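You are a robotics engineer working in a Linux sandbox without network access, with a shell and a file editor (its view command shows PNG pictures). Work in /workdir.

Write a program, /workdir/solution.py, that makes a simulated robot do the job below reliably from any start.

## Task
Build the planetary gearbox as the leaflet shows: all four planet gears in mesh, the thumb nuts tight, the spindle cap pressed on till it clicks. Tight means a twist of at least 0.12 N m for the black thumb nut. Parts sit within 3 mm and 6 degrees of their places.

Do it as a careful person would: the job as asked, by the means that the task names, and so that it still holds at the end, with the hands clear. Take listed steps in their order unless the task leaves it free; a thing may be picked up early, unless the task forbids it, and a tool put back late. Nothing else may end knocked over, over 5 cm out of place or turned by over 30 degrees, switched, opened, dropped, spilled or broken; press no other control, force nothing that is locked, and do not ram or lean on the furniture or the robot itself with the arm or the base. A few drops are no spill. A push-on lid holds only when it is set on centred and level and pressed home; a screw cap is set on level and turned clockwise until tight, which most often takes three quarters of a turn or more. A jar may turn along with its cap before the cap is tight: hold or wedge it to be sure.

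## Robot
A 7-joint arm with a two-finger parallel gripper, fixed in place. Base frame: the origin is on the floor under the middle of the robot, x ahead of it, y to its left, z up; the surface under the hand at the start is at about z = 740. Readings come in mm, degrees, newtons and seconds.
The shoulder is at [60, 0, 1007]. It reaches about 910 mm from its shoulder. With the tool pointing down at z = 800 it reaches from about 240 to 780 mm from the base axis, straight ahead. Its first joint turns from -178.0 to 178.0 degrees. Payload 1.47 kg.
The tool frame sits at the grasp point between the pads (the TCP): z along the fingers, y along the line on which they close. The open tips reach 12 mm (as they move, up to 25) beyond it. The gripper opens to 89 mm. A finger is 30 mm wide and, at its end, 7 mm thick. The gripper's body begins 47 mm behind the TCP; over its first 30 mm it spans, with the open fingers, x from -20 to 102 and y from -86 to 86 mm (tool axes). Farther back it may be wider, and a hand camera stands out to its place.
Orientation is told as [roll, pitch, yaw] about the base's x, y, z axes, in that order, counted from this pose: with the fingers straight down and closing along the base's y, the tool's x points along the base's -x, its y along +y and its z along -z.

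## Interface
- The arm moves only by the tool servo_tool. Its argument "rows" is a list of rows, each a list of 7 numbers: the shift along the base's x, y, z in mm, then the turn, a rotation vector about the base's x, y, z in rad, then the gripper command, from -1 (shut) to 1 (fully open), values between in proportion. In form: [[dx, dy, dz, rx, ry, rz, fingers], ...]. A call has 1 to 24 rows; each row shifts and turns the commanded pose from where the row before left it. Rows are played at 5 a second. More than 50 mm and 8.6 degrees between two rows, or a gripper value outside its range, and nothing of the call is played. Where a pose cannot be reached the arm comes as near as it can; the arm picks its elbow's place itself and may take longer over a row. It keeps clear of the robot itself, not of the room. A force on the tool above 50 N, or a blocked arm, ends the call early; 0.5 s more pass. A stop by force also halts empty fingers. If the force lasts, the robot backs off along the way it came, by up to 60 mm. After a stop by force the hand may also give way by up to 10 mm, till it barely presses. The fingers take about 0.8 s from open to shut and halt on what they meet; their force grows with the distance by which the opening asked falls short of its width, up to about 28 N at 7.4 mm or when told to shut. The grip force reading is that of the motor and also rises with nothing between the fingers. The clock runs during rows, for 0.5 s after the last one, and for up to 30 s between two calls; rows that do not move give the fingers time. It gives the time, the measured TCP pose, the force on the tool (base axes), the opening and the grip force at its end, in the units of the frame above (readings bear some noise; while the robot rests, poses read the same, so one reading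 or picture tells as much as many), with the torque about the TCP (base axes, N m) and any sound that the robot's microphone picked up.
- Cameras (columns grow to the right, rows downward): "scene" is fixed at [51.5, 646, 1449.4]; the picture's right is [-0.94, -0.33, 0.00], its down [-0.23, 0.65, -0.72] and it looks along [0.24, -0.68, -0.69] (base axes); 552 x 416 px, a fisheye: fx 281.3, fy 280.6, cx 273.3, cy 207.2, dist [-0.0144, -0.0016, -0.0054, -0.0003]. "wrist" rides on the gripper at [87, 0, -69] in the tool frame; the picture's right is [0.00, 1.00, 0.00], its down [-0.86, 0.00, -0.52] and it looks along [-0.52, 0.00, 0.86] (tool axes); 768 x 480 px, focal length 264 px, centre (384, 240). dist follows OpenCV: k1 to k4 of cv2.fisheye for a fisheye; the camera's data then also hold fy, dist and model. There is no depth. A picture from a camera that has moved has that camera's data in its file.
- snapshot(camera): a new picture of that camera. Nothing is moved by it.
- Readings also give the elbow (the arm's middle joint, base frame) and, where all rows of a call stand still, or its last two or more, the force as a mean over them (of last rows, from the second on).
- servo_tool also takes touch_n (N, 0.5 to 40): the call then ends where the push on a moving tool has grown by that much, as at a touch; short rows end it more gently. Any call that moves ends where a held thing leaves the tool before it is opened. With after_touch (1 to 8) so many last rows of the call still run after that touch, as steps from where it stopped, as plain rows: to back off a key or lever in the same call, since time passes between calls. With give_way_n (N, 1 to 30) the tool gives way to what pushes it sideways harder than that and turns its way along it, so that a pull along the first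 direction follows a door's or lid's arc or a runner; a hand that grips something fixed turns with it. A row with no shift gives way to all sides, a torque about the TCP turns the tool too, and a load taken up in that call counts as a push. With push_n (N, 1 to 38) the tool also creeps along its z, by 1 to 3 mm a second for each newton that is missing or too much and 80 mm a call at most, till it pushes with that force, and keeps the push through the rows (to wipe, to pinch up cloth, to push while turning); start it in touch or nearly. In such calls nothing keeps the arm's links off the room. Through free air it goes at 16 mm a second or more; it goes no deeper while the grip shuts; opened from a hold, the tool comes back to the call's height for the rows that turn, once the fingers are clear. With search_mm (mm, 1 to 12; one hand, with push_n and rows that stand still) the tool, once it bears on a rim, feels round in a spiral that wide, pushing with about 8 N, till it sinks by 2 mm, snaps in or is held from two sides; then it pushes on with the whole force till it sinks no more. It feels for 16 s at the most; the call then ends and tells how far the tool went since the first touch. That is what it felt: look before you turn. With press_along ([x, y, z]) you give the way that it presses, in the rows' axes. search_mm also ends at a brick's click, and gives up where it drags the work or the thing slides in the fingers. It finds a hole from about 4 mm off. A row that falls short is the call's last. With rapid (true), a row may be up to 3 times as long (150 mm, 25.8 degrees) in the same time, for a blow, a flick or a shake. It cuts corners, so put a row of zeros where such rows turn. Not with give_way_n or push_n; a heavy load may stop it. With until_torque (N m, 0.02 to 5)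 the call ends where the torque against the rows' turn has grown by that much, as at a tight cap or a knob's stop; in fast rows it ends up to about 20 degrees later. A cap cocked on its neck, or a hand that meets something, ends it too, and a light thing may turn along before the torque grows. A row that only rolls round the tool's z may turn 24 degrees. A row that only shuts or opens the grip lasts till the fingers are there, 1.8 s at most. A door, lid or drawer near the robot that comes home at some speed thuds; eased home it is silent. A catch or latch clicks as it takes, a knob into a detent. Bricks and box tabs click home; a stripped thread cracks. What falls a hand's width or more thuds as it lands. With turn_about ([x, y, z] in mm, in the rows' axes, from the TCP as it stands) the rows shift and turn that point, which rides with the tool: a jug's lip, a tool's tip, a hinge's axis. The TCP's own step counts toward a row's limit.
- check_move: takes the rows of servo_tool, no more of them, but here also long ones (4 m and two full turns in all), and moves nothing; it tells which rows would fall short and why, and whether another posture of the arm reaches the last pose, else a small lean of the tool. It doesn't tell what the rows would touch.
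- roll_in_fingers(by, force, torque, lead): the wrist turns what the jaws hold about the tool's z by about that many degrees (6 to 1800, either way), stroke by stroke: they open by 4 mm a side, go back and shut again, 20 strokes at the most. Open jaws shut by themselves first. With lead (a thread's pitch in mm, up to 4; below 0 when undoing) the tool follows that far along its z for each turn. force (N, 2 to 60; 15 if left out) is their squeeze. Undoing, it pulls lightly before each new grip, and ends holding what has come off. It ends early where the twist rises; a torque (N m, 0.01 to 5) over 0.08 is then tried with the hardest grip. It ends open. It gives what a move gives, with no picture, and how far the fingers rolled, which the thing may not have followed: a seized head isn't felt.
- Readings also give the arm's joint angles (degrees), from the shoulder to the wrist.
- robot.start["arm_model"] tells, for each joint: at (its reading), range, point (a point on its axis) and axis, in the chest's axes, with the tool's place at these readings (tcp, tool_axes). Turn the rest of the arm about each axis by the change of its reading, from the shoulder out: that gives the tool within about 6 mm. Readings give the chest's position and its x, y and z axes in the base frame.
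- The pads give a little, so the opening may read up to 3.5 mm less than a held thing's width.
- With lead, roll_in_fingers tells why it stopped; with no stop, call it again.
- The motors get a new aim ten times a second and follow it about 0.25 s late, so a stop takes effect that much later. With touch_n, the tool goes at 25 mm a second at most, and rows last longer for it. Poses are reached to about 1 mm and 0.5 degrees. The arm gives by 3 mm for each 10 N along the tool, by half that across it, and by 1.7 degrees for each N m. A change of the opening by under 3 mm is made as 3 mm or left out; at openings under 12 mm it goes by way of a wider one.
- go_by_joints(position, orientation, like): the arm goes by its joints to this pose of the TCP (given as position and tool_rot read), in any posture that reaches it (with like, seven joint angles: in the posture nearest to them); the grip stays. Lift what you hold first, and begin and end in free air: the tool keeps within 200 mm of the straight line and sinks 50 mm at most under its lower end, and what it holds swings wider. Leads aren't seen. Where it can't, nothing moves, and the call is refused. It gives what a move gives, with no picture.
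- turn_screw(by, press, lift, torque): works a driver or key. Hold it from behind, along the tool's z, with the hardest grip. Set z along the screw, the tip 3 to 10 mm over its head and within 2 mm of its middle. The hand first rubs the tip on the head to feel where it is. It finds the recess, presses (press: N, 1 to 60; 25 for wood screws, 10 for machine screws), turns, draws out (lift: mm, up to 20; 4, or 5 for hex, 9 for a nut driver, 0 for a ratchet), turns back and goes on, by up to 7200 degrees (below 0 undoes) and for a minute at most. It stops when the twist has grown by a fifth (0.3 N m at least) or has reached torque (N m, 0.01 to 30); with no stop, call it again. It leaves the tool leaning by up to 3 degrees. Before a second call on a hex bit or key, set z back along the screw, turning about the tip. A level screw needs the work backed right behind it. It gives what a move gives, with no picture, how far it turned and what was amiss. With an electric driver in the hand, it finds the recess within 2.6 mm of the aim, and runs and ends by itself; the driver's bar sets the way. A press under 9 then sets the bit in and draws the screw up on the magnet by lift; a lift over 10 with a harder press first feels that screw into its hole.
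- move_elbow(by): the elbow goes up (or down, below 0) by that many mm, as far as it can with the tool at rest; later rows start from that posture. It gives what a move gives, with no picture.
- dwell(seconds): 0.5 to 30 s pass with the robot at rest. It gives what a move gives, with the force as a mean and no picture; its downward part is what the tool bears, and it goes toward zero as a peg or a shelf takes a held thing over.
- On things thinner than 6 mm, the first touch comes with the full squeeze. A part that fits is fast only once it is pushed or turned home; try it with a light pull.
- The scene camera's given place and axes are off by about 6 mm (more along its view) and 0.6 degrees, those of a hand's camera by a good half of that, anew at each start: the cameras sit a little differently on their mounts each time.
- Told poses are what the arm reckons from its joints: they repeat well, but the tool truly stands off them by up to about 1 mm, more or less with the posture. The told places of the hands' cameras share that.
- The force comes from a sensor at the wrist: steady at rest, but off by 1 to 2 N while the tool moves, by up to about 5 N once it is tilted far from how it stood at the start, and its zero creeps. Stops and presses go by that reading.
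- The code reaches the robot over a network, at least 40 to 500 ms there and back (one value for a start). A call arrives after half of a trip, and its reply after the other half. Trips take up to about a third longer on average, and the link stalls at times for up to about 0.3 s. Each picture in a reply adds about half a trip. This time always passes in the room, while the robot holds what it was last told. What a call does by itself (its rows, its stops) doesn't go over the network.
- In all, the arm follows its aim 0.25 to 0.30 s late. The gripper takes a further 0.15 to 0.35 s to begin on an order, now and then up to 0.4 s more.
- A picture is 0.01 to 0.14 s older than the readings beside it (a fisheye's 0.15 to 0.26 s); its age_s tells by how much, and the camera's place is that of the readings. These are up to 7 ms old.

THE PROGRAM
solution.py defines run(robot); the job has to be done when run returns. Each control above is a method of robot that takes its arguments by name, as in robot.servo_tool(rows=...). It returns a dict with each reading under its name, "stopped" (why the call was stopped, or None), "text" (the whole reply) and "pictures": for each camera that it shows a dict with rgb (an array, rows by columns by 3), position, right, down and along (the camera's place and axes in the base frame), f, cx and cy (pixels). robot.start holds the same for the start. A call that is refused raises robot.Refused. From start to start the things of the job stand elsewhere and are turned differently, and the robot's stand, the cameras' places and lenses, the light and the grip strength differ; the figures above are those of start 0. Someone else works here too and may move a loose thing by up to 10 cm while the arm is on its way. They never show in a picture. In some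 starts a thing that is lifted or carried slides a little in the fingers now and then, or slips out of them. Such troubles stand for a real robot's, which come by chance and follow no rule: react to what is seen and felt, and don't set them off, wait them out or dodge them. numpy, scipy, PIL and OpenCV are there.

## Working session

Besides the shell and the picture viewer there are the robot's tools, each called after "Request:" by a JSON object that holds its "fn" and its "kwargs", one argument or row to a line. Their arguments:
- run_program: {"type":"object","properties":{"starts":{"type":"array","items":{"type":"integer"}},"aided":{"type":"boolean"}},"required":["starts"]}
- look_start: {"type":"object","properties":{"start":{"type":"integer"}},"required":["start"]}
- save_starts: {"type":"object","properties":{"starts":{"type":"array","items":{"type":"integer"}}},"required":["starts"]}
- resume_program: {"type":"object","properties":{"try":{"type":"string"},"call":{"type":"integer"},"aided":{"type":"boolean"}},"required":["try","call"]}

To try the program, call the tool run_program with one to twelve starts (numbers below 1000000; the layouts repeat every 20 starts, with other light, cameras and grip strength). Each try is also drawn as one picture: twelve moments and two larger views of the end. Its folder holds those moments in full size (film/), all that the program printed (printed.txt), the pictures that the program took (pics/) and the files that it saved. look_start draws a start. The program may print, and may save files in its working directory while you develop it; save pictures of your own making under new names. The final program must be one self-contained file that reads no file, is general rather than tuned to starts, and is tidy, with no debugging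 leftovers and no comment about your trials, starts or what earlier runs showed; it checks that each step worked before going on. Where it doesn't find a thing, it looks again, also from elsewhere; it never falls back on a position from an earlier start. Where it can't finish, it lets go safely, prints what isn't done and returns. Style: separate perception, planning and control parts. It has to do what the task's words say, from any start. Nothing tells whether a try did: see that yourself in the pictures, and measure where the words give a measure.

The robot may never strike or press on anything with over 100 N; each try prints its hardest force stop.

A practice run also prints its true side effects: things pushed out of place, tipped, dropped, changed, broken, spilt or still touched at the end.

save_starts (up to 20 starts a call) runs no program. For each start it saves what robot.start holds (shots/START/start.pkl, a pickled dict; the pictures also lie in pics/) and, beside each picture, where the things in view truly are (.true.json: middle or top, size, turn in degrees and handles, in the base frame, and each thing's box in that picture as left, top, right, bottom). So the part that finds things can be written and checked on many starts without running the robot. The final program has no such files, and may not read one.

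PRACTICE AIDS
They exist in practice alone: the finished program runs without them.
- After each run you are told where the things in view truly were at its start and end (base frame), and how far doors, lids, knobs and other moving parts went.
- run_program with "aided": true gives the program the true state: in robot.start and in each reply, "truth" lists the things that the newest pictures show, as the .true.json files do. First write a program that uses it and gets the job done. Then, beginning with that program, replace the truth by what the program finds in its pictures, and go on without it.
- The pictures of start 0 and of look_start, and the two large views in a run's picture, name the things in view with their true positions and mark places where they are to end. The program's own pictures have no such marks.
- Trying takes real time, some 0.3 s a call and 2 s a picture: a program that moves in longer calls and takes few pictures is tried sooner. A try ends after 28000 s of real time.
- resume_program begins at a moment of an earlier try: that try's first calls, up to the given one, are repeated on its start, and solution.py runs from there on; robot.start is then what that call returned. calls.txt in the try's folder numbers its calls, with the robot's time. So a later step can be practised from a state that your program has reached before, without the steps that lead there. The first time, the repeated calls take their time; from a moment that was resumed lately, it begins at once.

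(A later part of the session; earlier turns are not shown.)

```bash
cd /workdir; cat src/00_head.py src/10_solids.py src/15_parts.py src/20_things.py
```

```text
"""Builds the planetary gearbox of the leaflet with one arm and its wrist camera.

The file has five parts: geometry and models of the parts, perception, planning,
control of the arm, and the job itself.  Lengths are in mm, angles in degrees.
"""
from functools import cached_property

import cv2
import numpy as np
from scipy import ndimage
from scipy.spatial.transform import Rotation

cv2.setNumThreads(1)

UP = np.array([0.0, 0.0, 1.0])
TABLE_Z = 740.0
BOARD_Z = TABLE_Z + 9.0


# =============================================================================
# Geometry
# =============================================================================

def unit(v):
    v = np.asarray(v, float)
    return v / np.maximum(np.linalg.norm(v, axis=-1, keepdims=True), 1e-9)


def wrap(angle, period=360.0):
    return (angle + period / 2) % period - period / 2


def heading(v):
    return np.degrees(np.arctan2(v[1], v[0]))


def towards(angle):
    """The level unit vector with this heading."""
    return np.array([np.cos(np.radians(angle)), np.sin(np.radians(angle)), 0.0])


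def turn(axis, angle):
    return Rotation.from_rotvec(unit(axis) * np.radians(angle)).as_matrix()


def turn_vector(matrix):
    return Rotation.from_matrix(matrix).as_rotvec()


def angle_between(a, b):
    return np.degrees(np.arccos(np.clip(unit(a) @ unit(b), -1, 1)))


def swing(a, b):
    """The smallest rotation that takes direction a to direction b."""
    axis = np.cross(a, b)
    if np.linalg.norm(axis) < 1e-9:
        axis = np.cross(a, [0.6, 0.8, 0.0] if abs(a[2]) > 0.5 else UP)
    return turn(axis, angle_between(a, b))


class Pose:
    """A rigid transform: rotation R, then shift p."""

    def __init__(self, p=(0, 0, 0), R=None):
        self.p = np.array(p, float)
        self.R = np.eye(3) if R is None else np.array(R, float)

    @staticmethod
    def level(p, yaw=0.0):
        return Pose(p, turn(UP, yaw))

    def __matmul__(self, other):
        return Pose(self.R @ other.p + self.p, self.R @ other.R)

    def __call__(self, points):
        return np.asarray(points, float) @ self.R.T + self.p

    def inverse(self):
        return Pose(-self.R.T @ self.p, self.R.T)

    def shifted(self, shift):
        return Pose(self.p + shift, self.R)

    def turned(self, rotation, about=None):
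        about = self.p if about is None else about
        return Pose(about + rotation @ (self.p - about), rotation @ self.R)

    def nudged(self, step):
        """This pose after a step of three shifts and a rotation vector."""
        return Pose(self.p + step[:3], Rotation.from_rotvec(step[3:]).as_matrix() @ self.R)

    def step_to(self, other):
        return np.r_[other.p - self.p, turn_vector(other.R @ self.R.T)]

    def gap_to(self, other):
        step = self.step_to(other)
        return np.linalg.norm(step[:3]), np.degrees(np.linalg.norm(step[3:]))

    @property
    def axis(self):
        return self.R[:, 2]

    @property
    def tilt(self):
        return angle_between(self.axis, UP)

    @property
    def yaw(self):
        return heading((swing(self.axis, UP) @ self.R)[:, 0])


def circle(radius, centre=(0, 0), count=48):
    angles = np.arange(count) * 2 * np.pi / count
    return np.array(centre, float)[:2] + radius * np.c_[np.cos(angles), np.sin(angles)]


def rectangle(width, depth):
    return np.array([[1, -1], [1, 1], [-1, 1], [-1, -1]]) * [width / 2, depth / 2]


def toothed(count, flank, phase=0.0):
    """Outline with `count` teeth; `flank` lists (radius, half width) from root to tip."""
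    radii, halves = np.array(flank, float).T
    offsets = np.arcsin(halves / radii)
    angles = np.radians(phase + np.arange(count) * 360 / count)[:, None] + np.r_[-offsets, offsets[::-1]]
    radii = np.r_[radii, radii[::-1]]
    return np.stack([radii * np.cos(angles), radii * np.sin(angles)], -1).reshape(-1, 2)


def outside(polygon, points):
    """How far each point lies outside a convex polygon (negative inside)."""
    normals = unit(np.roll(polygon, -1, 0) - polygon)[:, ::-1] * [1, -1]
    normals *= np.sign(np.sum(normals * (polygon - polygon.mean(0)), 1, keepdims=True))
    return np.max(np.sum((np.asarray(points)[..., None, :2] - polygon) * normals, -1), -1)


def outline_depth(outline, points):
    """How far each 2D point lies inside a polygon (negative outside)."""
    low = outline.min(0) - 3
    size = np.ceil((outline.max(0) + 3 - low) * 8).astype(int)
    mask = np.zeros(size[::-1], np.uint8)
    cv2.fillPoly(mask, [np.round((outline - low) * 8 * 16).astype(np.int32)], 1, shift=4)
    depth = (cv2.distanceTransform(mask, cv2.DIST_L2, 5) - cv2.distanceTransform(1 - mask, cv2.DIST_L2, 5)) / 8
    cells = (points - low) * 8
    return ndimage.map_coordinates(depth, [cells[:, 1], cells[:, 0]], order=1, mode="nearest") - 0.06


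def outline_edges(outline, z, spacing):
    """Evenly spread points and tangents along a closed outline at height z."""
    sides = np.roll(outline, -1, 0) - outline
    ends = np.cumsum(np.linalg.norm(sides, axis=1))
    count = max(12, int(ends[-1] / spacing))
    along = (np.arange(count) + 0.5) * ends[-1] / count
    side = np.searchsorted(ends, along)
    tangents = unit(sides[side])
    points = outline[side] + sides[side] - tangents * (ends[side] - along)[:, None]
    return np.c_[points, np.full(count, z)], np.c_[tangents, np.zeros(count)]


class Prism:
    """A polygon drawn out along z; only a ribbed one shows more than its upper rim clearly."""

    def __init__(self, outline, z0, z1, ribbed=True):
        self.outline, self.z0, self.z1, self.ribbed = np.array(outline, float), z0, z1, ribbed
        self.corners = np.vstack([np.c_[self.outline, np.full(len(self.outline), z)] for z in (z0, z1)])

    def depth(self, xy, z):
        return np.minimum(outline_depth(self.outline, xy)[:, None], np.minimum(z - self.z0, self.z1 - z))

    def edges(self, spacing):
        found = [outline_edges(self.outline, z, spacing) for z in (self.z0, self.z1)]
        if not self.ribbed:
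            return found[1:]
        sides = unit(np.roll(self.outline, -1, 0) - self.outline)
        sharp = self.outline[np.sum(sides * np.roll(sides, 1, 0), 1) < 0.7]
        heights = np.arange(self.z0 + spacing, self.z1 - spacing / 2, 2 * spacing)
        points = np.array([[*corner, z] for corner in sharp for z in heights]).reshape(-1, 3)
        return found + [(points, np.tile(UP, (len(points), 1)))]

    def limbs(self, eye, spacing):
        return []


class Round:
    """A body of revolution; `profile` lists (radius, z) from bottom to top."""

    def __init__(self, profile, centre=(0, 0)):
        self.radii, self.heights = np.array(profile, float).T
        self.centre = np.array(centre, float)[:2]
        self.corners = np.vstack([np.c_[circle(r, self.centre, 24), np.full(24, z)] for r, z in profile])

    def depth(self, xy, z):
        radial = np.interp(z, self.heights, self.radii) - np.linalg.norm(xy - self.centre, axis=1)[:, None]
        return np.minimum(radial, np.minimum(z - self.heights[0], self.heights[-1] - z))

    def edges(self, spacing):
        return [outline_edges(circle(r, self.centre, 96), z, spacing) for r, z in zip(self.radii, self.heights)]

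    def limbs(self, eye, spacing):
        """The lines along which the straight wall turns away from an eye."""
        offset = eye[:2] - self.centre
        found = []
        for r, r1, z0, z1 in zip(self.radii, self.radii[1:], self.heights, self.heights[1:]):
            if r == r1 and np.linalg.norm(offset) > 1.5 * r:
                half = np.degrees(np.arccos(r / np.linalg.norm(offset)))
                points = np.array([[*(self.centre + r * towards(heading(offset) + side)[:2]), z]
                                   for side in (-half, half) for z in np.arange(z0 + spacing / 2, z1, spacing)])
                found.append((points.reshape(-1, 3), np.tile(UP, (len(points), 1))))
        return found


def rod(radius, z0, z1, centre=(0, 0), tip=None):
    """A cylinder; tip = (radius, length) tapers its upper end."""
    top = [(radius, z1)] if tip is None else [(radius, z1 - tip[1]), (tip[0], z1)]
    return Round([(radius, z0)] + top, centre)


class Shape:
    """Solids less holes, with the edges that a camera can see on them; marks add edges of colour."""

    CELL = 0.5

    def __init__(self, solids, holes=(), spacing=1.0, marks=()):
        self.solids, self.holes, self.spacing, self.marks = list(solids), list(holes), spacing, list(marks)
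        self.corners = np.vstack([solid.corners for solid in self.solids])
        self.low, self.high = self.corners.min(0), self.corners.max(0)
        self.height = self.high[2]
        self.radius = np.linalg.norm(self.corners[:, :2], axis=1).max()

    @cached_property
    def depths(self):
        """Depth under the surface on a grid, in tenths of a mm."""
        x, y, z = (np.arange(a - 1, b + 1.4, self.CELL, dtype=np.float32) for a, b in zip(self.low, self.high))
        grid = np.full((len(x), len(y), len(z)), -20, np.int8)
        for sign, pieces in ((1, self.solids), (-1, self.holes)):
            for piece in pieces:
                low, high = piece.corners.min(0) - 1.5, piece.corners.max(0) + 1.5
                box = tuple(slice(*np.searchsorted(v, [a, b])) for v, a, b in zip((x, y, z), low, high))
                xy = np.stack(np.meshgrid(x[box[0]], y[box[1]], indexing="ij"), -1)
                depth = piece.depth(xy.reshape(-1, 2), z[box[2]] if sign > 0 else piece.corners[:, 2].mean(keepdims=True))
                depth = np.clip(depth * 10, -20, 20).round().astype(np.int8)
                depth = depth.reshape(*xy.shape[:2], -1)
                grid[box] = np.maximum(grid[box], depth) if sign > 0 else np.minimum(grid[box], -depth)
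        return grid

    @cached_property
    def skin(self):
        """Points spread over the surface, about 2.5 mm apart."""
        points = np.argwhere((self.depths >= -1) & (self.depths <= 4)) * self.CELL + self.low - 1
        points = points[np.argsort(-np.linalg.norm(points - [0, 0, self.height / 2], axis=1))]
        return points[np.unique((points // 2.5).astype(int) @ [1, 1000, 1000000], return_index=True)[1]]

    def depth_at(self, points):
        cells = (points.reshape(-1, 3) - (self.low - 1)) / self.CELL
        depth = ndimage.map_coordinates(self.depths, cells.T, np.float32, order=1, cval=-20)
        return depth.reshape(points.shape[:-1]) / 10

    @cached_property
    def creases(self):
        """Points and tangents of the sharp edges, without those buried in a solid or in a flat face."""
        found = [edge for piece in self.solids + self.holes for edge in piece.edges(self.spacing)]
        points, tangents = (np.vstack(column) for column in zip(*found))
        across = unit(np.cross(tangents, UP) + np.cross(tangents, [1e-3, 0, 0]))
        ring = circle(0.9, count=24)
        probes = (points[:, None] + ring[:, :1] * across[:, None] + ring[:, 1:] * np.cross(tangents, across)[:, None])
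        filled = (self.depth_at(probes) > -0.02).mean(1)
        keep = (np.abs(self.depth_at(points)) < 0.35) & (filled > 0.04) & (filled < 0.9) & (np.abs(filled - 0.52) > 0.06)
        marked = [edge for mark in self.marks for edge in mark.edges(self.spacing)]
        return tuple(np.vstack(column) for column in zip((points[keep], tangents[keep]), *marked))

    def edges(self, eye):
        limbs = [limb for solid in self.solids for limb in solid.limbs(eye, self.spacing)]
        return (np.vstack(column) for column in zip(self.creases, *limbs))

    def hides(self, points, eye, margin=0.2):
        """Whether the way from each point to the eye leads through this shape."""
        rays = unit(eye - points)
        with np.errstate(divide="ignore", invalid="ignore"):
            bounds = np.stack([(self.low - margin - points) / rays, (self.high + margin - points) / rays])
        near = np.maximum(np.nanmax(bounds.min(0), 1), 0)
        far = np.nanmin(bounds.max(0), 1)
        hidden = np.zeros(len(points), bool)
        crossing = np.flatnonzero(far > near)
        if len(crossing):
            lengths = (far - near)[crossing]
            steps = near[crossing, None] + lengths[:, None] * np.linspace(0, 1, int(lengths.max() / 0.8) + 2)
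            cells = (points[crossing, None] + steps[..., None] * rays[crossing, None] - (self.low - 1)) / self.CELL
            cells = np.clip(cells + 0.5, 0, np.array(self.depths.shape) - 1).astype(np.intp)
            hidden[crossing] = (self.depths[cells[..., 0], cells[..., 1], cells[..., 2]] > 10 * margin).any(1)
        return hidden


# =============================================================================
# The parts, each with its origin in the middle of its underside
# =============================================================================

STUDS = [54.5 * towards(a) for a in (90, 210, 330)]
PINS = [24.0 * towards(a) for a in (0, 90, 180, 270)]
GEAR = toothed(12, [(9.6, 1.35), (11.3, 1.5), (12.7, 1.15), (14.0, 0.4)])
RING_BORE = toothed(36, [(34.9, 2.6), (36.7, 1.55), (38.7, 0.65)], phase=5)


def bracket_arm(stud):
    along, across = unit(stud[:2]), unit([-stud[1], stud[0]])
    end = [stud[:2] + 9.6 * (np.sin(a) * along - np.cos(a) * across) for a in np.linspace(0, np.pi, 13)]
    return np.array([-9.6 * across, *end, 9.6 * across])


def hull(*outlines):
    return cv2.convexHull(np.vstack(outlines).astype(np.float32))[:, 0].astype(float)


SHAPES = {
    "base": Shape([Prism(rectangle(132, 132), 0, 9), rod(4, 8, 76, tip=(2.8, 2.5))]
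                  + [rod(2.9, 8, 62.4, stud, tip=(2.05, 2)) for stud in STUDS], spacing=2.0),
    "bearing": Shape([rod(10.8, 0, 7)], [rod(4.1, 0, 7)], spacing=0.8, marks=[rod(6.3, 0, 7), rod(9, 0, 7)]),
    "carrier": Shape([rod(30, 0, 6)] + [rod(3, 5, 24.2, pin, tip=(1.9, 2.2)) for pin in PINS], [rod(4.2, 0, 6)]),
    "ring": Shape([rod(46.5, 0, 26.8)] + [rod(8.5, 0, 38.6, stud) for stud in STUDS],
                  [Prism(RING_BORE, 0, 26.8, ribbed=False)] + [rod(3.3, 0, 38.6, stud) for stud in STUDS], spacing=1.5),
    "sun": Shape([Prism(GEAR, 0, 14), rod(9, 13, 33.8), Prism(circle(8.35, count=6), 33, 42)], [rod(4.4, 0, 42)],
                 spacing=0.8),
    "planet": Shape([Prism(GEAR, 0, 13.7), rod(6.9, 13, 22.7)], [rod(3.2, 0, 22.7)], spacing=0.8),
    "bracket": Shape([rod(17, 0, 7.5)] + [Prism(bracket_arm(stud), 0, 7.5) for stud in STUDS],
                     [rod(9.7, 0, 7.5)] + [rod(3.6, 0, 7.5, stud) for stud in STUDS], spacing=1.5),
    "nut": Shape([rod(6.5, 0, 6), rod(12.15, 5.5, 14)], [rod(3.35, 0, 14)], spacing=0.8),
    "crank": Shape([Prism(hull(circle(13), circle(8, (30, 0))), 0, 8), rod(7.5, 7, 32, (30, 0), tip=(6, 2))],
                   [Prism(circle(8.9, count=6), 0, 8)]),
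    "cap": Shape([rod(8.95, 0, 15, tip=(7.1, 2.3))], [rod(4, 0, 9)], spacing=0.8),
}



PERIOD = {"base": 360, "carrier": 90, "ring": 120, "sun": 60, "planet": 30, "bracket": 120, "crank": 360,
          "bearing": 0, "nut": 0, "cap": 0}  # the turn after which a part looks the same; 0 if it is round


class Thing:
    """A part at a pose, with how well the pictures bore that pose out (0 to 1)."""

    def __init__(self, kind, pose, support=0.0):
        self.kind, self.shape, self.pose, self.support = kind, SHAPES[kind], pose, support

    def at(self, pose):
        return Thing(self.kind, pose, self.support)

    @property
    def middle(self):
        return self.pose([0, 0, self.shape.height / 2])

    @property
    def foot(self):
        return self.pose(self.shape.corners)[:, 2].min()

    @cached_property
    def skin(self):
        return self.pose(self.shape.skin)

    def hides(self, points, eye):
        local = self.pose.inverse()
        return self.shape.hides(local(points), local(eye))


# =============================================================================
# The hand, as boxes (low corner, high corner) in the tool's frame
# =============================================================================

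FULL_OPENING = 89.0
PALM = np.array([[(-20, -56, -80), (20, 56, -47)], [(-38, -55, -150), (38, 55, -77)],
                 [(-62, -25, -130), (0, 25, -85)], [(-48, -48, -270), (48, 48, -150)]], float)
CAMERA_HOUSING = np.array([[(62, -35, -100), (105, 35, -56)], [(0, -25, -150), (80, 25, -82)]], float)
FINGER = np.array([[(-15, 0, -40), (15, 7, 0)], [(-10, 0, -40), (10, 15, -17)],
                   [(-15, 2, -50), (15, 29, -40)], [(-18, 2, -95), (18, 42, -50)]], float)
BOX_CORNERS = np.array([[x, y, z] for x in (0, 1) for y in (0, 1) for z in (0, 1)])


def tip_depth(opening):
    """How far the fingertips reach beyond the TCP; they swing on links of 55 mm."""
    return np.sqrt(55.0 ** 2 - (opening / 2 - 8.94) ** 2) - 29.84


def finger_boxes(opening):
    left = FINGER + [0, opening / 2, tip_depth(opening)]
    return np.vstack([left, np.sort(left * [1, -1, 1], axis=1)])


def hand_boxes(opening):
    return np.vstack([finger_boxes(opening), PALM, CAMERA_HOUSING])


def box_corners(boxes):
    return boxes[:, :1] + BOX_CORNERS * (boxes[:, 1:] - boxes[:, :1])


def box_distance(boxes, points):
    """The distance from each point to the nearest box (negative inside)."""
    beyond = np.abs(points[:, None] - boxes.mean(1)) - (boxes[:, 1] - boxes[:, 0]) / 2
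    return (np.linalg.norm(np.maximum(beyond, 0), axis=2) + np.minimum(beyond.max(2), 0)).min(1)


def tool_down(camera_heading):
    """The tool's axes when it points straight down with its camera on that side."""
    return np.c_[towards(camera_heading), towards(camera_heading - 90), -UP]
```

```bash
cd /workdir; cat src/30_fit.py src/40_detect.py
```

```text
# =============================================================================
# Perception: fitting the models to the edges in pictures
# =============================================================================

def camera_pose(picture):
    axes = np.c_[picture["right"], picture["down"], picture["along"]]
    return Pose(picture["position"], Rotation.from_matrix(axes).as_matrix())


class Mount:
    """Where the camera sits on the tool: as the robot tells it, and as the pictures show it."""

    def __init__(self):
        self.pairs = []
        self.told, self.bias, self.error = Pose(), np.zeros(3), Pose()

    def learn(self, tool, camera):
        """Splits the told places of the camera into a part that rides with the tool and a fixed one."""
        self.pairs.append((tool, camera))
        matrix = np.vstack([np.c_[t.R, np.eye(3)] for t, _ in self.pairs] + [np.c_[np.zeros((3, 3)), 0.3 * np.eye(3)]])
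        shifts = np.concatenate([c.p - t.p for t, c in self.pairs] + [np.zeros(3)])
        place, self.bias = np.split(np.linalg.lstsq(matrix, shifts, rcond=None)[0], 2)
        self.told = Pose(place, Rotation.from_matrix([t.R.T @ c.R for t, c in self.pairs]).mean().as_matrix())


class View:
    """A picture of the wrist camera."""

    def __init__(self, picture, mount, opening):
        self.rgb = np.asarray(picture["rgb"])
        self.focal, self.centre = picture["f"], np.array([picture["cx"], picture["cy"]]) - 0.5
        self.size = np.array(self.rgb.shape[1::-1])
        self.told, self.mount, self.opening = camera_pose(picture), mount, opening

    @property
    def camera(self):
        return self.told.shifted(-self.mount.bias) @ self.mount.error

    @property
    def tool(self):
        return self.told.shifted(-self.mount.bias) @ self.mount.told.inverse()

    @cached_property
    def smooth(self):
        return cv2.GaussianBlur(self.rgb.astype(np.float32), (0, 0), 0.5)

    @cached_property
    def unmasked(self):
        """1 where the hand does not cover the picture."""
        mask = np.ones(self.rgb.shape[:2], np.float32)
        boxes = np.vstack([finger_boxes(self.opening), PALM[:1]]) + [[-1], [1]]
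        for corners in self.pixels(self.tool(box_corners(boxes))):
            cv2.fillConvexPoly(mask, hull(np.clip(corners, -5000, 5000)).astype(np.int32), 0)
        return mask

    def pixels(self, points):
        local = self.camera.inverse()(points)
        return local[..., :2] / np.maximum(local[..., 2:], 1.0) * self.focal + self.centre

    def shows(self, points, margin=0.7):
        """Whether each point lies in the picture and clear of the hand."""
        pixels = self.pixels(points)
        inside = np.all((pixels > 4) & (pixels < self.size - 5), axis=1)
        local = self.tool.inverse()
        eye, boxes = local(self.camera.p), np.vstack([finger_boxes(self.opening), PALM[:1]])
        with np.errstate(divide="ignore", invalid="ignore"):
            bounds = (boxes + [[-margin], [margin]] - eye) / (local(points) - eye)[:, None, None]
        enter, leave = bounds.min(2).max(2), bounds.max(2).min(2)
        return inside & ~np.any((enter < leave) & (enter < 1) & (leave > 0), axis=1)

    def edge_peaks(self, pixels, normals, reach):
        """Places and strengths of the colour steps along a short line through each pixel."""
        steps = np.arange(-reach - 1, reach + 1.01, 0.5)
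        line = pixels[:, None] + steps[:, None] * normals[:, None]
        sideways = normals[:, None, ::-1] * [-0.7, 0.7]
        profile = sum(cv2.remap(self.smooth, (line + k * sideways).astype(np.float32), None, cv2.INTER_CUBIC,
                                borderMode=cv2.BORDER_REPLICATE) for k in (-1, 0, 1)) / 3
        slope = np.linalg.norm(profile[:, 2:] - profile[:, :-2], axis=2)
        before, here, after = slope[:, :-2], slope[:, 1:-1], slope[:, 2:]
        peak = (here > before) & (here >= after)
        offsets = steps[2:-2] + 0.25 * (before - after) / np.minimum(before - 2 * here + after, -1e-6)
        return np.where(peak, offsets, 0), np.where(peak, here ** 2 / (here ** 2 + 8.0 ** 2), 0)


WIDE_FIT = ((10, (6, 5, 4, 3)), (8, (4, 3, 2)), (5, (3, 2, 1.5)), (4, (2, 1.5, 1)), (3, (1, 0.7, 0.6)))
NEAR_FIT, FINE_FIT = WIDE_FIT[2:], WIDE_FIT[3:]  # rounds of (reach, narrowing tolerances), in pixels

# Spreads of what is known beforehand: three shifts and three turns.
STANDING = (4, 4, 0.3, 0.2, 0.2, 15)
ANYHOW = (4, 4, 4, 15, 15, 15)
MOUNT_SPREAD = (3, 3, 3, 0.4, 0.4, 0.4)


def information(spread, axes=np.eye(3)):
    weights = 1 / np.r_[spread[:3], np.radians(spread[3:])] ** 2
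    frame = np.kron(np.eye(2), axes)
    return frame @ np.diag(weights) @ frame.T


def edge_evidence(view, thing, others, reach):
    """For each visible edge point: the steps nearby, and how it moves with the thing, its size and the mount."""
    camera = view.camera
    points, tangents = thing.shape.edges(thing.pose.inverse()(camera.p))
    points, tangents = thing.pose(points), tangents @ thing.pose.R.T
    keep = view.shows(points)
    for blocker in [thing, *others]:
        if keep.any():
            keep[keep] = ~blocker.hides(points[keep], camera.p)
    pixels = view.pixels(points)
    course = view.pixels(points + 0.1 * tangents) - pixels
    local = camera.inverse()(points)
    keep &= np.linalg.norm(course, axis=1) * local[:, 2] > 0.025 * view.focal
    if not keep.any():
        return None
    points, local, normals = points[keep], local[keep], unit(course[keep])[:, ::-1] * [-1, 1]
    gain = view.focal / local[:, 2:] * np.c_[normals, -np.sum(normals * local[:, :2], 1) / local[:, 2]]
    pull = gain @ camera.R.T
    swell = np.sum(pull * (points - thing.middle), 1) / thing.shape.radius
    jacobian = np.c_[pull, np.cross(points - thing.pose.p, pull), swell, -gain, -np.cross(local, gain)]
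    density = np.minimum(1, thing.shape.spacing * view.focal / local[:, 2] / 1.5)
    return (*view.edge_peaks(pixels[keep], normals, reach), jacobian, density)


def fit(views, thing, spread, others=(), rounds=WIDE_FIT, prior=None, axes=np.eye(3), calibrate=False):
    """The thing, moved so that its edges meet those in the views; others may hide some of them.

    `spread` tells how far it may stray from `prior` along `axes`.  With `calibrate` the mount is fitted too.
    """
    prior, mount = prior or thing.pose, views[0].mount
    known = np.zeros((13, 13))
    known[:6, :6], known[6, 6] = information(spread, axes), 1 / 0.12 ** 2
    known[7:, 7:] = information(MOUNT_SPREAD) * (1 if calibrate else 1e9)
    for reach, tolerances in rounds:
        found = [e for e in (edge_evidence(view, thing, others, reach) for view in views) if e is not None]
        if not found:
            return Thing(thing.kind, thing.pose)
        offsets, strengths, jacobian, density = (np.concatenate(column) for column in zip(*found))
        wanted = np.r_[thing.pose.step_to(prior), 0, mount.error.step_to(Pose()) * calibrate]
        step = np.zeros(13)
        for tolerance in tolerances:
            likely = strengths * np.exp(-0.5 * ((offsets - (jacobian @ step)[:, None]) / tolerance) ** 2)
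            total = np.maximum(likely.sum(1), 1e-9)
            trust = (likely * strengths).sum(1) / (total + 0.15)
            weighted = jacobian.T * (trust * density / (2 * tolerance ** 2))
            step = np.linalg.solve(known + weighted @ jacobian,
                                   known @ wanted + weighted @ ((likely * offsets).sum(1) / total))
        thing = Thing(thing.kind, thing.pose.nudged(step[:6]), trust @ density / (density.sum() + 5))
        if calibrate:
            mount.error = mount.error @ Pose().nudged(step[7:])
    return thing


# =============================================================================
# Perception: finding things by colour and outline
# =============================================================================

PAINT = {"base": "slate", "bearing": "red", "carrier": "pale", "ring": "blue", "sun": "yellow", "planet": "orange",
         "bracket": "pale", "nut": "black", "crank": "red", "cap": "green"}


def over(value, limit, width):
    """A soft step from 0 to 1."""
    return np.clip((value - limit) / width + 0.5, 0, 1)


def log_colour(rgb):
    """Red and blue against green, and brightness."""
    logs = np.log(np.asarray(rgb, np.float32) + 4)
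    return np.stack([logs[..., 0] - logs[..., 1], logs[..., 2] - logs[..., 1], logs[..., 1]], -1)


def paint_share(colour, paint):
    """How surely each colour, measured against the table's, is that paint."""
    red, blue, light = np.moveaxis(colour, -1, 0)
    warmth = red - blue
    return {
        "table": lambda: over(-np.abs(warmth), -0.06, 0.05) * over(-np.abs(red), -0.1, 0.05) * over(light, -0.5, 0.2),
        "wood": lambda: (over(warmth, 0.36, 0.1) * over(-warmth, -0.85, 0.1) * over(light, -0.35, 0.2)
                         * over(-np.abs(red - 0.415 * warmth), -0.045, 0.03)),
        "pale": lambda: over(warmth, 0.05, 0.04) * over(-warmth, -0.34, 0.1) * over(light, -0.4, 0.2),
        "slate": lambda: over(-np.abs(warmth), -0.2, 0.1) * over(-light, 0.3, 0.15),
        "black": lambda: over(-light, 0.55, 0.4) * over(-red, -0.45, 0.15) * over(red, -0.1, 0.1) * over(blue, -0.7, 0.2)
                         * over(-blue, -0.15, 0.1),
        "blue": lambda: over(blue, 0.17, 0.12),
        "green": lambda: over(-red, 0.08, 0.12) * over(-blue, 0.22, 0.15),
        "yellow": lambda: over(-blue, 0.7, 0.25) * over(red, 0.05, 0.1) * over(-red, -0.48, 0.1),
        "orange": lambda: over(red, 0.5, 0.15) * over(-blue - 0.4 * red, 0, 0.12),
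        "red": lambda: over(red, 0.22, 0.15) * over(blue + 0.4 * red, 0, 0.1),
    }[paint]()


def painted_points(kind):
    """The points of a part's surface that bear its paint."""
    points = SHAPES[kind].skin
    if kind == "bearing":
        return np.c_[circle(7.6), np.full(48, 7.0)]
    return points[points[:, 2] < {"base": 10, "crank": 8.5}.get(kind, np.inf)]


def blot(pixels, size, gap):
    """A mask that covers the pixels and the gaps between them."""
    mask = np.zeros((size, size), np.uint8)
    columns, rows = np.clip(np.round(pixels).astype(int), 0, size - 1).T
    mask[rows, columns] = 1
    return cv2.morphologyEx(mask, cv2.MORPH_CLOSE, np.ones((gap, gap), np.uint8)).astype(np.float32)


def disc(diameter):
    return cv2.getStructuringElement(cv2.MORPH_ELLIPSE, (int(diameter) | 1,) * 2)


class Chart:
    """Pictures laid flat on a square of the table."""

    def __init__(self, views, centre, reach, cell, table_colour=None):
        self.views, self.cell, self.corner = views, cell, np.asarray(centre[:2], float) - reach
        steps = np.arange(0, 2 * reach + cell / 2, cell)
        self.grid = self.corner + np.stack(np.meshgrid(steps, steps), -1)
        self.layers = {}
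        self.table_colour = self.commonest_grey() if table_colour is None else table_colour

    def layer(self, height):
        """Each view's colours on a level plane, and how well it sees them."""
        if height not in self.layers:
            points = np.dstack([self.grid, np.full(self.grid.shape[:2], height)])
            colours, weights = [], []
            for view in self.views:
                pixels = view.pixels(points).astype(np.float32)
                colours.append(log_colour(cv2.remap(view.smooth, pixels, None, cv2.INTER_LINEAR)))
                rays = view.camera.p - points
                sharpness = rays[..., 2] / np.linalg.norm(rays, axis=2) ** 3
                weights.append(cv2.remap(view.unmasked, pixels, None, cv2.INTER_NEAREST) * sharpness)
            self.layers[height] = np.array(colours), np.array(weights, np.float32)
        return self.layers[height]

    def commonest_grey(self):
        colours, weights = self.layer(TABLE_Z)
        samples = colours[weights > 0.25 * weights.max()]
        samples = samples[(np.abs(samples[:, :2]).max(1) < 0.15) & (samples[:, 2] > 4)]
        middle = np.median(samples, 0)
        for window in (0.08, 0.05, 0.04, 0.04):
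            middle = np.median(samples[np.abs(samples - middle)[:, :2].max(1) < window], 0)
        return middle

    def share(self, paint, height):
        colours, weights = self.layer(height)
        return (paint_share(colours - self.table_colour, paint) * weights).sum(0) / (weights.sum(0) + 1e-9)

    def patches(self, mask):
        """The outlines of a mask's patches, the largest first."""
        outlines = cv2.findContours(mask.astype(np.uint8), cv2.RETR_EXTERNAL, cv2.CHAIN_APPROX_SIMPLE)[0]
        return [(self.corner + o[:, 0] * self.cell).astype(np.float32) for o in sorted(outlines, key=cv2.contourArea)[::-1]]

    def boards(self):
        wood = (cv2.blur(self.share("wood", BOARD_Z), (3, 3)) > 0.5).astype(np.uint8)
        found = []
        for patch in self.patches(cv2.morphologyEx(wood, cv2.MORPH_OPEN, disc(10 / self.cell))):
            middle, size, angle = cv2.minAreaRect(patch)
            if 150 < min(size) and max(size) < 350 and cv2.contourArea(patch) > 0.6 * np.prod(size):
                found.append(cv2.boxPoints((middle, np.add(size, self.cell), angle)).astype(float))
        return found

    def leaflet(self, boards):
        """The outline of what the leaflet covers in every view, or None."""
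        colours, weights = self.layer(TABLE_Z)
        colours, seen = colours - self.table_colour, weights > 0
        bare = (paint_share(colours, "table") * seen).max(0)
        covered = (cv2.blur(bare, (5, 5)) < 0.5) & seen.any(0) & (self.beside(boards) > 10)
        paper = cv2.morphologyEx((covered & (self.share("pale", TABLE_Z) > 0.6)).astype(np.uint8), cv2.MORPH_OPEN, disc(3))
        paper = cv2.morphologyEx(cv2.morphologyEx(paper, cv2.MORPH_CLOSE, disc(60 / self.cell)) * covered.astype(np.uint8),
                                 cv2.MORPH_OPEN, disc(70 / self.cell))
        middle = np.mean(boards, (0, 1))
        behind = [patch for patch in self.patches(paper) if (patch.mean(0) - middle) @ middle > 0]
        return hull(behind[0]) if behind else None

    def beside(self, boards):
        return np.min([outside(board, self.grid) for board in boards], 0)

    def sightings(self, kind, allowed=True):
        """(score, place) of patches that have a part's paint and outline and lie on a board or the table."""
        points = painted_points(kind)
        height = BOARD_Z + {"base": 0, "bearing": 14, "ring": 22, "sun": 14}.get(kind, 7)
        paint = self.share(PAINT[kind], height)
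        bare = np.minimum(self.share("table", height) + self.share("wood", height), 1)
        half = int((SHAPES[kind].radius + 20) / self.cell)
        score = 0
        for yaw in range(0, {"base": 90, "bracket": 120, "crank": 360}.get(kind, 1), 10):
            inside = blot(Pose.level((0, 0, 0), yaw)(points)[:, :2] / self.cell + half, 2 * half + 1, 3)
            around = cv2.dilate(inside, disc(32 / self.cell)) - cv2.dilate(inside, disc(10 / self.cell))
            fill, spill, free = (cv2.filter2D(image, -1, mask / mask.sum())
                                 for image, mask in ((paint, inside), (paint, around), (bare, around)))
            score = np.maximum(score, np.maximum(fill - spill, 0) * np.minimum(1.5 * free, 1))
        score = score * allowed
        peaks = (score > 0.1) & (score == ndimage.maximum_filter(score, int(2 * SHAPES[kind].radius / self.cell)))
        return sorted(((score[i, j], self.grid[i, j]) for i, j in np.argwhere(peaks)), key=lambda s: -s[0])
```

```bash
cd /workdir; cat src/50_plan.py src/60_arm.py
```

```text
# =============================================================================
# Planning: reach, clearance, routes and grips
# =============================================================================

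class Linkage:
    """The arm's joints, to tell which tool poses it reaches with its elbow up."""

    def __init__(self, start):
        model = start["arm_model"]
        chest = Pose(start["chest position"], np.transpose(start["chest axes"]))
        self.rest, self.limits = np.array(model["at"]), np.array(model["range"])
        self.points, self.axes = chest(model["point"]), unit(model["axis"]) @ chest.R.T
        self.tool = chest @ Pose(model["tcp"], Rotation.from_matrix(np.transpose(model["tool_axes"])).as_matrix())
        self.shoulder = self.points[1]

    def forward(self, joints):
        turns = Rotation.from_rotvec(self.axes * np.radians(joints - self.rest)[:, None]).as_matrix()
        moved, points, axes = Pose(), [], []
        for point, axis, rotation in zip(self.points, self.axes, turns):
            points.append(moved(point))
            axes.append(moved.R @ axis)
            moved = moved @ Pose(point - rotation @ point, rotation)
        return moved @ self.tool, np.array(points), np.array(axes)

    def bearing(self, point):
        return heading(point - self.shoulder)

    def distance(self, point):
        return np.linalg.norm((point - self.shoulder)[:2])

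    def attitude(self, tool):
        """The tool's lean (a rotation vector) and the side of its camera, both seen from the shoulder."""
        local = turn(UP, -self.bearing(tool.p)) @ tool.R
        lean = swing(-UP, local[:, 2])
        return turn_vector(lean), heading(lean.T @ local[:, 0])

    def posed(self, point, side, lean=(0, 0, 0)):
        return Pose(point, turn(UP, self.bearing(point)) @ Rotation.from_rotvec(lean).as_matrix() @ tool_down(side))

    def posture(self, tool):
        """The joint angles for this tool pose, or None if it is out of easy reach."""
        if np.linalg.norm(tool([0, 0, -247]) - self.shoulder) > 722:
            return None
        joints = np.array([self.bearing(tool.p), 10, 0, 100, 0, 80, -self.attitude(tool)[1]])
        free = [0, 1, 3, 4, 5, 6]
        for _ in range(40):
            reached, points, axes = self.forward(joints)
            error = reached.step_to(tool) * [1, 1, 1, 300, 300, 300]
            if np.linalg.norm(error) < 0.5:
                wrist = points[5] - self.shoulder
                inside = np.all((joints > self.limits[:, 0] + 12) & (joints < self.limits[:, 1] - 12))
                clear = np.linalg.norm(wrist[:2]) > 170 and points[5, 2] > BOARD_Z + 85
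                return joints if inside and clear and np.linalg.norm(wrist) < 642 else None
            jacobian = np.c_[np.cross(axes, reached.p - points), 300 * axes][free].T
            step = np.degrees(np.linalg.solve(jacobian.T @ jacobian + 100 * np.eye(6), jacobian.T @ error))
            joints[free] += step * min(1, 20 / np.abs(step).max())
        return None

    def within_reach(self, tool):
        """This pose, drawn in towards the shoulder as far as the arm's length demands."""
        outward = towards(self.bearing(tool.p))
        for _ in range(80):
            wrist = tool([0, 0, -247]) - self.shoulder
            across = wrist - tool.axis * (wrist @ tool.axis)
            if np.linalg.norm(wrist - 76 * unit(across)) < 643:
                break
            tool = tool.shifted(-2 * outward)
        return tool


class Bench:
    """What is known to stand on the table."""

    LEAFLET_LEAN, LEAFLET_TOP = 0.3, TABLE_Z + 275

    def __init__(self):
        self.built, self.loose, self.boards, self.leaflet = [], [], [], None

    @property
    def things(self):
        return self.built + self.loose

    def fitted(self, kind):
        return [thing for thing in self.built if thing.kind == kind]

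    def ground(self, points, margin=0.0):
        height = np.full(np.shape(points)[:-1], TABLE_Z)
        for board in self.boards:
            height[outside(board, points) < margin] = BOARD_Z
        return height

    def leaflet_gap(self, tool, opening):
        if self.leaflet is None:
            return np.inf
        corners = tool(box_corners(hand_boxes(opening)).reshape(-1, 3))
        gaps = outside(self.leaflet, corners) + self.LEAFLET_LEAN * (corners[:, 2] - TABLE_Z)
        return np.maximum(gaps, corners[:, 2] - self.LEAFLET_TOP).min()

    def clearance(self, tool, opening, skip=None):
        """The hand's least distance from anything, up to 6 mm; its bulky parts are given a margin."""
        fingers, bulk = finger_boxes(opening), np.vstack([PALM, CAMERA_HOUSING]) + [[-2], [2]]
        boxes = np.vstack([fingers, bulk])
        corners = tool(box_corners(boxes).reshape(-1, 3))
        tips = tool(np.linspace(*box_corners(fingers[::len(FINGER)])[:, [[1, 3], [5, 7]]].swapaxes(0, 1), 7))
        lowest = np.vstack([corners, tips.reshape(-1, 3)])
        least = min(6.0, self.leaflet_gap(tool, opening) - 8, (lowest[:, 2] - self.ground(lowest, 3)).min() + 1)
        local = tool.inverse()
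        for thing in self.things:
            if thing is not skip and least > 0:
                bound = np.hypot(thing.shape.radius, thing.shape.height / 2) + 6
                near = boxes[[box_distance(box[None], local(thing.middle[None]))[0] < bound for box in boxes]]
                points = thing.skin[thing.skin[:, 2] > corners[:, 2].min() - 6]
                if len(near) and len(points):
                    least = min(least, box_distance(near, local(points)).min())
        return least

    def headroom(self, tool, opening, held=None):
        """How far the tool has to rise to pass safely over what stands near."""
        points = tool(box_corners(hand_boxes(opening)).reshape(-1, 3))
        if held:
            points = np.vstack([points, (tool @ held.pose)(held.shape.corners[::4])])
        rise = BOARD_Z + 30 - points[:, 2].min()
        for thing in self.things:
            near = np.linalg.norm(points[:, :2] - thing.middle[:2], axis=1) < thing.shape.radius + 50
            if near.any():
                rise = max(rise, thing.pose(thing.shape.corners)[:, 2].max() + 12 - points[near, 2].min())
        return max(rise, 0.0)


def clear_of_leaflet(bench, tool, opening):
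    for _ in range(20):
        if bench.leaflet_gap(tool, opening) > 20:
            break
        tool = tool.shifted(8 * unit(np.r_[tool.p[:2] - bench.leaflet.mean(0), 0]))
    return tool


def route(linkage, bench, start, goal, opening, held=None):
    """Waypoints over everything on the table.

    The wrist never turns through its stop, and a leaning tool is set upright on the way, so that it cannot flip.
    """
    knots = [np.r_[pose.p, np.degrees(lean), side] for pose in (start, goal) for lean, side in [linkage.attitude(pose)]]
    if np.linalg.norm(knots[1] - knots[0]) > 40:
        upright = [1, 1, 1, 0, 0, 0, 1]
        knots = [knots[0], *(k * upright for k in knots if np.linalg.norm(k[3:6]) > 14), knots[1]]
    way = [start]
    for first, last in zip(knots, knots[1:]):
        change = last - first
        count = int(max(np.linalg.norm(change[:3]) / 40, np.linalg.norm(change[3:]) / 7.5)) + 1
        for share in np.arange(1, count + 1) / count:
            point, lean, side = np.split(first + share * change, [3, 6])
            if share < 1:
                point = point + towards(linkage.bearing(point)) * max(0, 250 - linkage.distance(point))
            way.append(linkage.posed(point, side[0], np.radians(lean)))
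    rises = ndimage.maximum_filter1d([bench.headroom(pose, opening, held) for pose in way], 3)
    way = [linkage.within_reach(pose.shifted(rise * UP)) for pose, rise in zip(way, rises)]
    return [way[0], *(clear_of_leaflet(bench, pose, opening) for pose in way[1:-1]), way[-1], goal]


class Handle:
    """A place to take a part: its middle, its width and top, and the height that the fingertips stay above."""

    def __init__(self, width, floor, top, centre=(0, 0), sides=range(0, 360, 15), offsets=(0, 4, -4), cost=0.0):
        self.width, self.floor, self.top, self.centre = width, floor, top, np.r_[centre[:2], 0.0]
        self.sides, self.offsets, self.cost = sides, offsets, cost


class Grip:
    """The tool's pose in the frame of a part, and the width between the pads."""

    SLACK = 9.0

    def __init__(self, pose, width, cost):
        self.pose, self.width, self.cost = pose, width, cost

    @property
    def opening(self):
        return self.width + self.SLACK


HANDLES = {
    "bearing": [Handle(21.6, 1.2, 7, offsets=(0,))],
    "carrier": [Handle(60, 0.8, 6, offsets=(0, 6, -6))],
    "ring": [handle for stud in STUDS for handle in (
        Handle(17, 14, 38.6, stud, [heading(-stud)], (-9,)),
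        Handle(17, 28, 38.6, stud, [heading(stud) + 90, heading(stud) - 90], (0,), cost=1.5),
        Handle(17, 14, 38.6, stud, [heading(stud)], (9,), cost=2.5))],
    "sun": [Handle(18, 20.5, 33.8)],
    "planet": [Handle(13.8, 15, 22.7, offsets=(0, 3, -3, 6, -6))],
    "bracket": [handle for stud in STUDS for handle in (
        Handle(19.2, 1.2, 7.5, 35 * unit(stud), [heading(-stud)], (0,)),
        Handle(19.2, 1.2, 7.5, 35 * unit(stud), [heading(stud)], (0,), cost=2),
        Handle(19.2, 1.2, 7.5, 50 * unit(stud), [heading(-stud)], (0,), cost=2))],
    "nut": [Handle(24.3, 4, 14, offsets=(0, 5, -5)), Handle(24.3, 7.5, 14, offsets=(0, 5, -5), cost=0.5)],
    "crank": [Handle(26, 1.2, 8, sides=(0, 180), offsets=(0, 6, -6)), Handle(15, 11, 30, (30, 0), cost=3)],
    "cap": [Handle(17.9, 4, 13)],
}
WAISTS = {"planet": [(27.6, 7)], "sun": [(18, 25), (27.6, 7)], "nut": [(24.3, 9.7)], "cap": [(17.9, 7)],
          "bearing": [(21.6, 3.5)], "carrier": [(60, 3)]}  # (width, height) of where a round part may be taken askew


def upright_grips(kind):
    """Grips with the tool along the part's axis, or leaning a little."""
    for handle in HANDLES[kind]:
        for side in handle.sides:
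            for lean in (0, 6, -6, 12, -12):
                axes = tool_down(side) @ turn([0, 1, 0], lean)
                for offset in handle.offsets:
                    bite = handle.floor + 15 * abs(axes[2, 0]) - offset * axes[2, 0]
                    if handle.top - bite > 3.3:
                        point = handle.centre + bite * UP + axes @ [offset, 0, -tip_depth(handle.width)]
                        yield Grip(Pose(point, axes), handle.width, handle.cost + abs(lean) / 3 + abs(offset) / 15)


def askew_grips(part):
    """Grips across the waist of a round part, with the tool within 30 degrees of straight down."""
    level_side = heading(part.pose.R.T @ UP)
    for width, height in WAISTS.get(part.kind, ()):
        for swerve in (0, 180, 20, -20, 160, -160):
            for lean in range(-175, 181, 5):
                axes = tool_down(level_side + swerve) @ turn([0, 1, 0], lean)
                if angle_between(part.pose.R @ axes[:, 2], -UP) < 31:
                    for offset, bite in ((0, 9), (0, 6), (5, 6), (-5, 6), (9, 5), (-9, 5)):
                        point = height * UP + axes @ [offset, 0, bite - tip_depth(width)]
                        yield Grip(Pose(point, axes), width, abs(offset) / 9 + abs(wrap(swerve, 180)) / 20)


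class Planner:
    """Chooses how to take a part and how to put it down."""

    STANDOFF = 55.0

    def __init__(self, linkage, bench):
        self.linkage, self.bench = linkage, bench

    def viewpoint(self, spot, height, side=0.0, aside=0.0):
        """A tool pose from which the camera sees a spot from above, clear of the fingers."""
        tool = self.linkage.posed(np.r_[spot[:2], TABLE_Z + height], side) @ Pose([-25, aside, 0])
        tool = tool.shifted(self.bench.headroom(tool, FULL_OPENING) * UP)
        return self.linkage.within_reach(clear_of_leaflet(self.bench, tool, FULL_OPENING))

    def strain(self, tool):
        """A cost for wrist angles far from the middle of their range."""
        lean, side = self.linkage.attitude(tool)
        return (side / 100) ** 2 + (np.degrees(np.linalg.norm(lean)) / 35) ** 2 + 100 * (abs(side) > 155)

    def crowding(self, tool, openings, skip=None):
        """A cost for a tight fit of the hand; infinite if it would touch something."""
        least = min(self.bench.clearance(tool, opening, skip) for opening in openings)
        return np.inf if least < 0.4 else 6 / least - 1

    def reaches(self, *tools):
        return all(self.linkage.posture(tool) is not None for tool in tools)

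    def pick_cost(self, part, grip):
        tool = part.pose @ grip.pose
        back = tool.shifted(-30 * tool.axis)
        if self.strain(tool) > 100:
            return np.inf
        cost = grip.cost + self.strain(tool) + self.crowding(tool, (grip.opening, grip.width), part)
        return cost if np.isfinite(cost) and self.reaches(tool, back) else np.inf

    def transfer(self, part, seats, rise):
        """The best grip and seat for moving a part straight to its place, or None."""
        best, least = None, np.inf
        for grip in sorted(upright_grips(part.kind), key=lambda g: g.cost + self.strain(part.pose @ g.pose)):
            if grip.cost + self.strain(part.pose @ grip.pose) >= min(least, 100):
                break
            cost = self.pick_cost(part, grip)
            for seat in sorted(seats, key=lambda s: self.strain(s @ grip.pose)) if cost < least else ():
                tool = seat @ grip.pose
                total = cost + self.strain(tool)
                if total >= min(least, 100):
                    break
                total += self.crowding(tool, (grip.width + 7, grip.width))
                if total < least and self.reaches(tool, tool.shifted(rise * UP)):
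                    best, least = (grip, seat), total
        return best


# =============================================================================
# Control
# =============================================================================

class Arm:
    """Moves the tool and the fingers, and takes pictures."""

    TOOL_AT_ZERO = np.diag([-1.0, 1.0, -1.0])
    STILL = np.zeros(6)

    def __init__(self, robot, linkage, bench):
        self.robot, self.linkage, self.bench = robot, linkage, bench
        self.reading, self.mount = robot.start, Mount()
        self.fingers, self.held = 1.0, None

    @property
    def pose(self):
        axes = Rotation.from_euler("xyz", self.reading["tool_rot"], degrees=True).as_matrix()
        return Pose(self.reading["position"], axes @ self.TOOL_AT_ZERO)

    @property
    def opening(self):
        return self.reading["grip_width"]

    @property
    def force(self):
        return np.array(self.reading.get("mean force") or self.reading["ft_force"], float)

    def call(self, control, **arguments):
        """Runs a control of the robot; tells whether it ran to its end."""
        self.reading = getattr(self.robot, control)(**arguments)
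        return not self.reading["stopped"]

    def play(self, steps, **options):
        rows = [[*map(float, step), self.fingers] for step in steps]
        return all(self.call("servo_tool", rows=rows[first:first + 24], **options) for first in range(0, len(rows), 24))

    def follow(self, way, stride=45.0, rest=1, **options):
        """Goes through the waypoints in straight lines; tells whether nothing stopped it."""
        steps = []
        for start, goal in zip([self.pose, *way], way):
            shift, angle = start.gap_to(goal)
            count = int(max(shift / stride, angle / 8.4)) + 1
            if shift > 0.05 or angle > 0.02:
                steps += [start.step_to(goal) / count] * count
        return self.play(steps + [self.STILL] * rest, **options)

    def travel(self, goal):
        """Goes to a pose by a route over the things on the table; tells whether it got there."""
        self.follow(route(self.linkage, self.bench, self.pose, goal, self.opening, self.held), rest=2)
        shift, angle = self.pose.gap_to(goal)
        return shift < 4 and angle < 2

    def swing_to(self, goal):
        """Goes to a pose high over the table by the joints, into the posture with the elbow up."""
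        orientation = Rotation.from_matrix(goal.R @ self.TOOL_AT_ZERO).as_euler("xyz", degrees=True)
        return self.call("go_by_joints", position=goal.p.tolist(), orientation=orientation.tolist(),
                         like=self.linkage.posture(goal).tolist())

    def feel(self, goal, force, stride=5.0):
        """Goes slowly towards a pose; tells whether it got there without a touch of that force."""
        return self.follow([goal], stride, touch_n=force)

    def rise(self, height):
        return self.follow([self.linkage.within_reach(self.pose.shifted(height * UP))], 20)

    def open_to(self, opening):
        fingers = float(np.clip(2 * opening / FULL_OPENING - 1, -1, 1))
        if abs(fingers - self.fingers) > 0.01:
            self.fingers = fingers
            self.play([self.STILL] * 2)

    def look(self):
        picture = self.robot.snapshot(camera="wrist")["pictures"]["wrist"]
        self.mount.learn(self.pose, camera_pose(picture))
        return View(picture, self.mount, self.opening)
```

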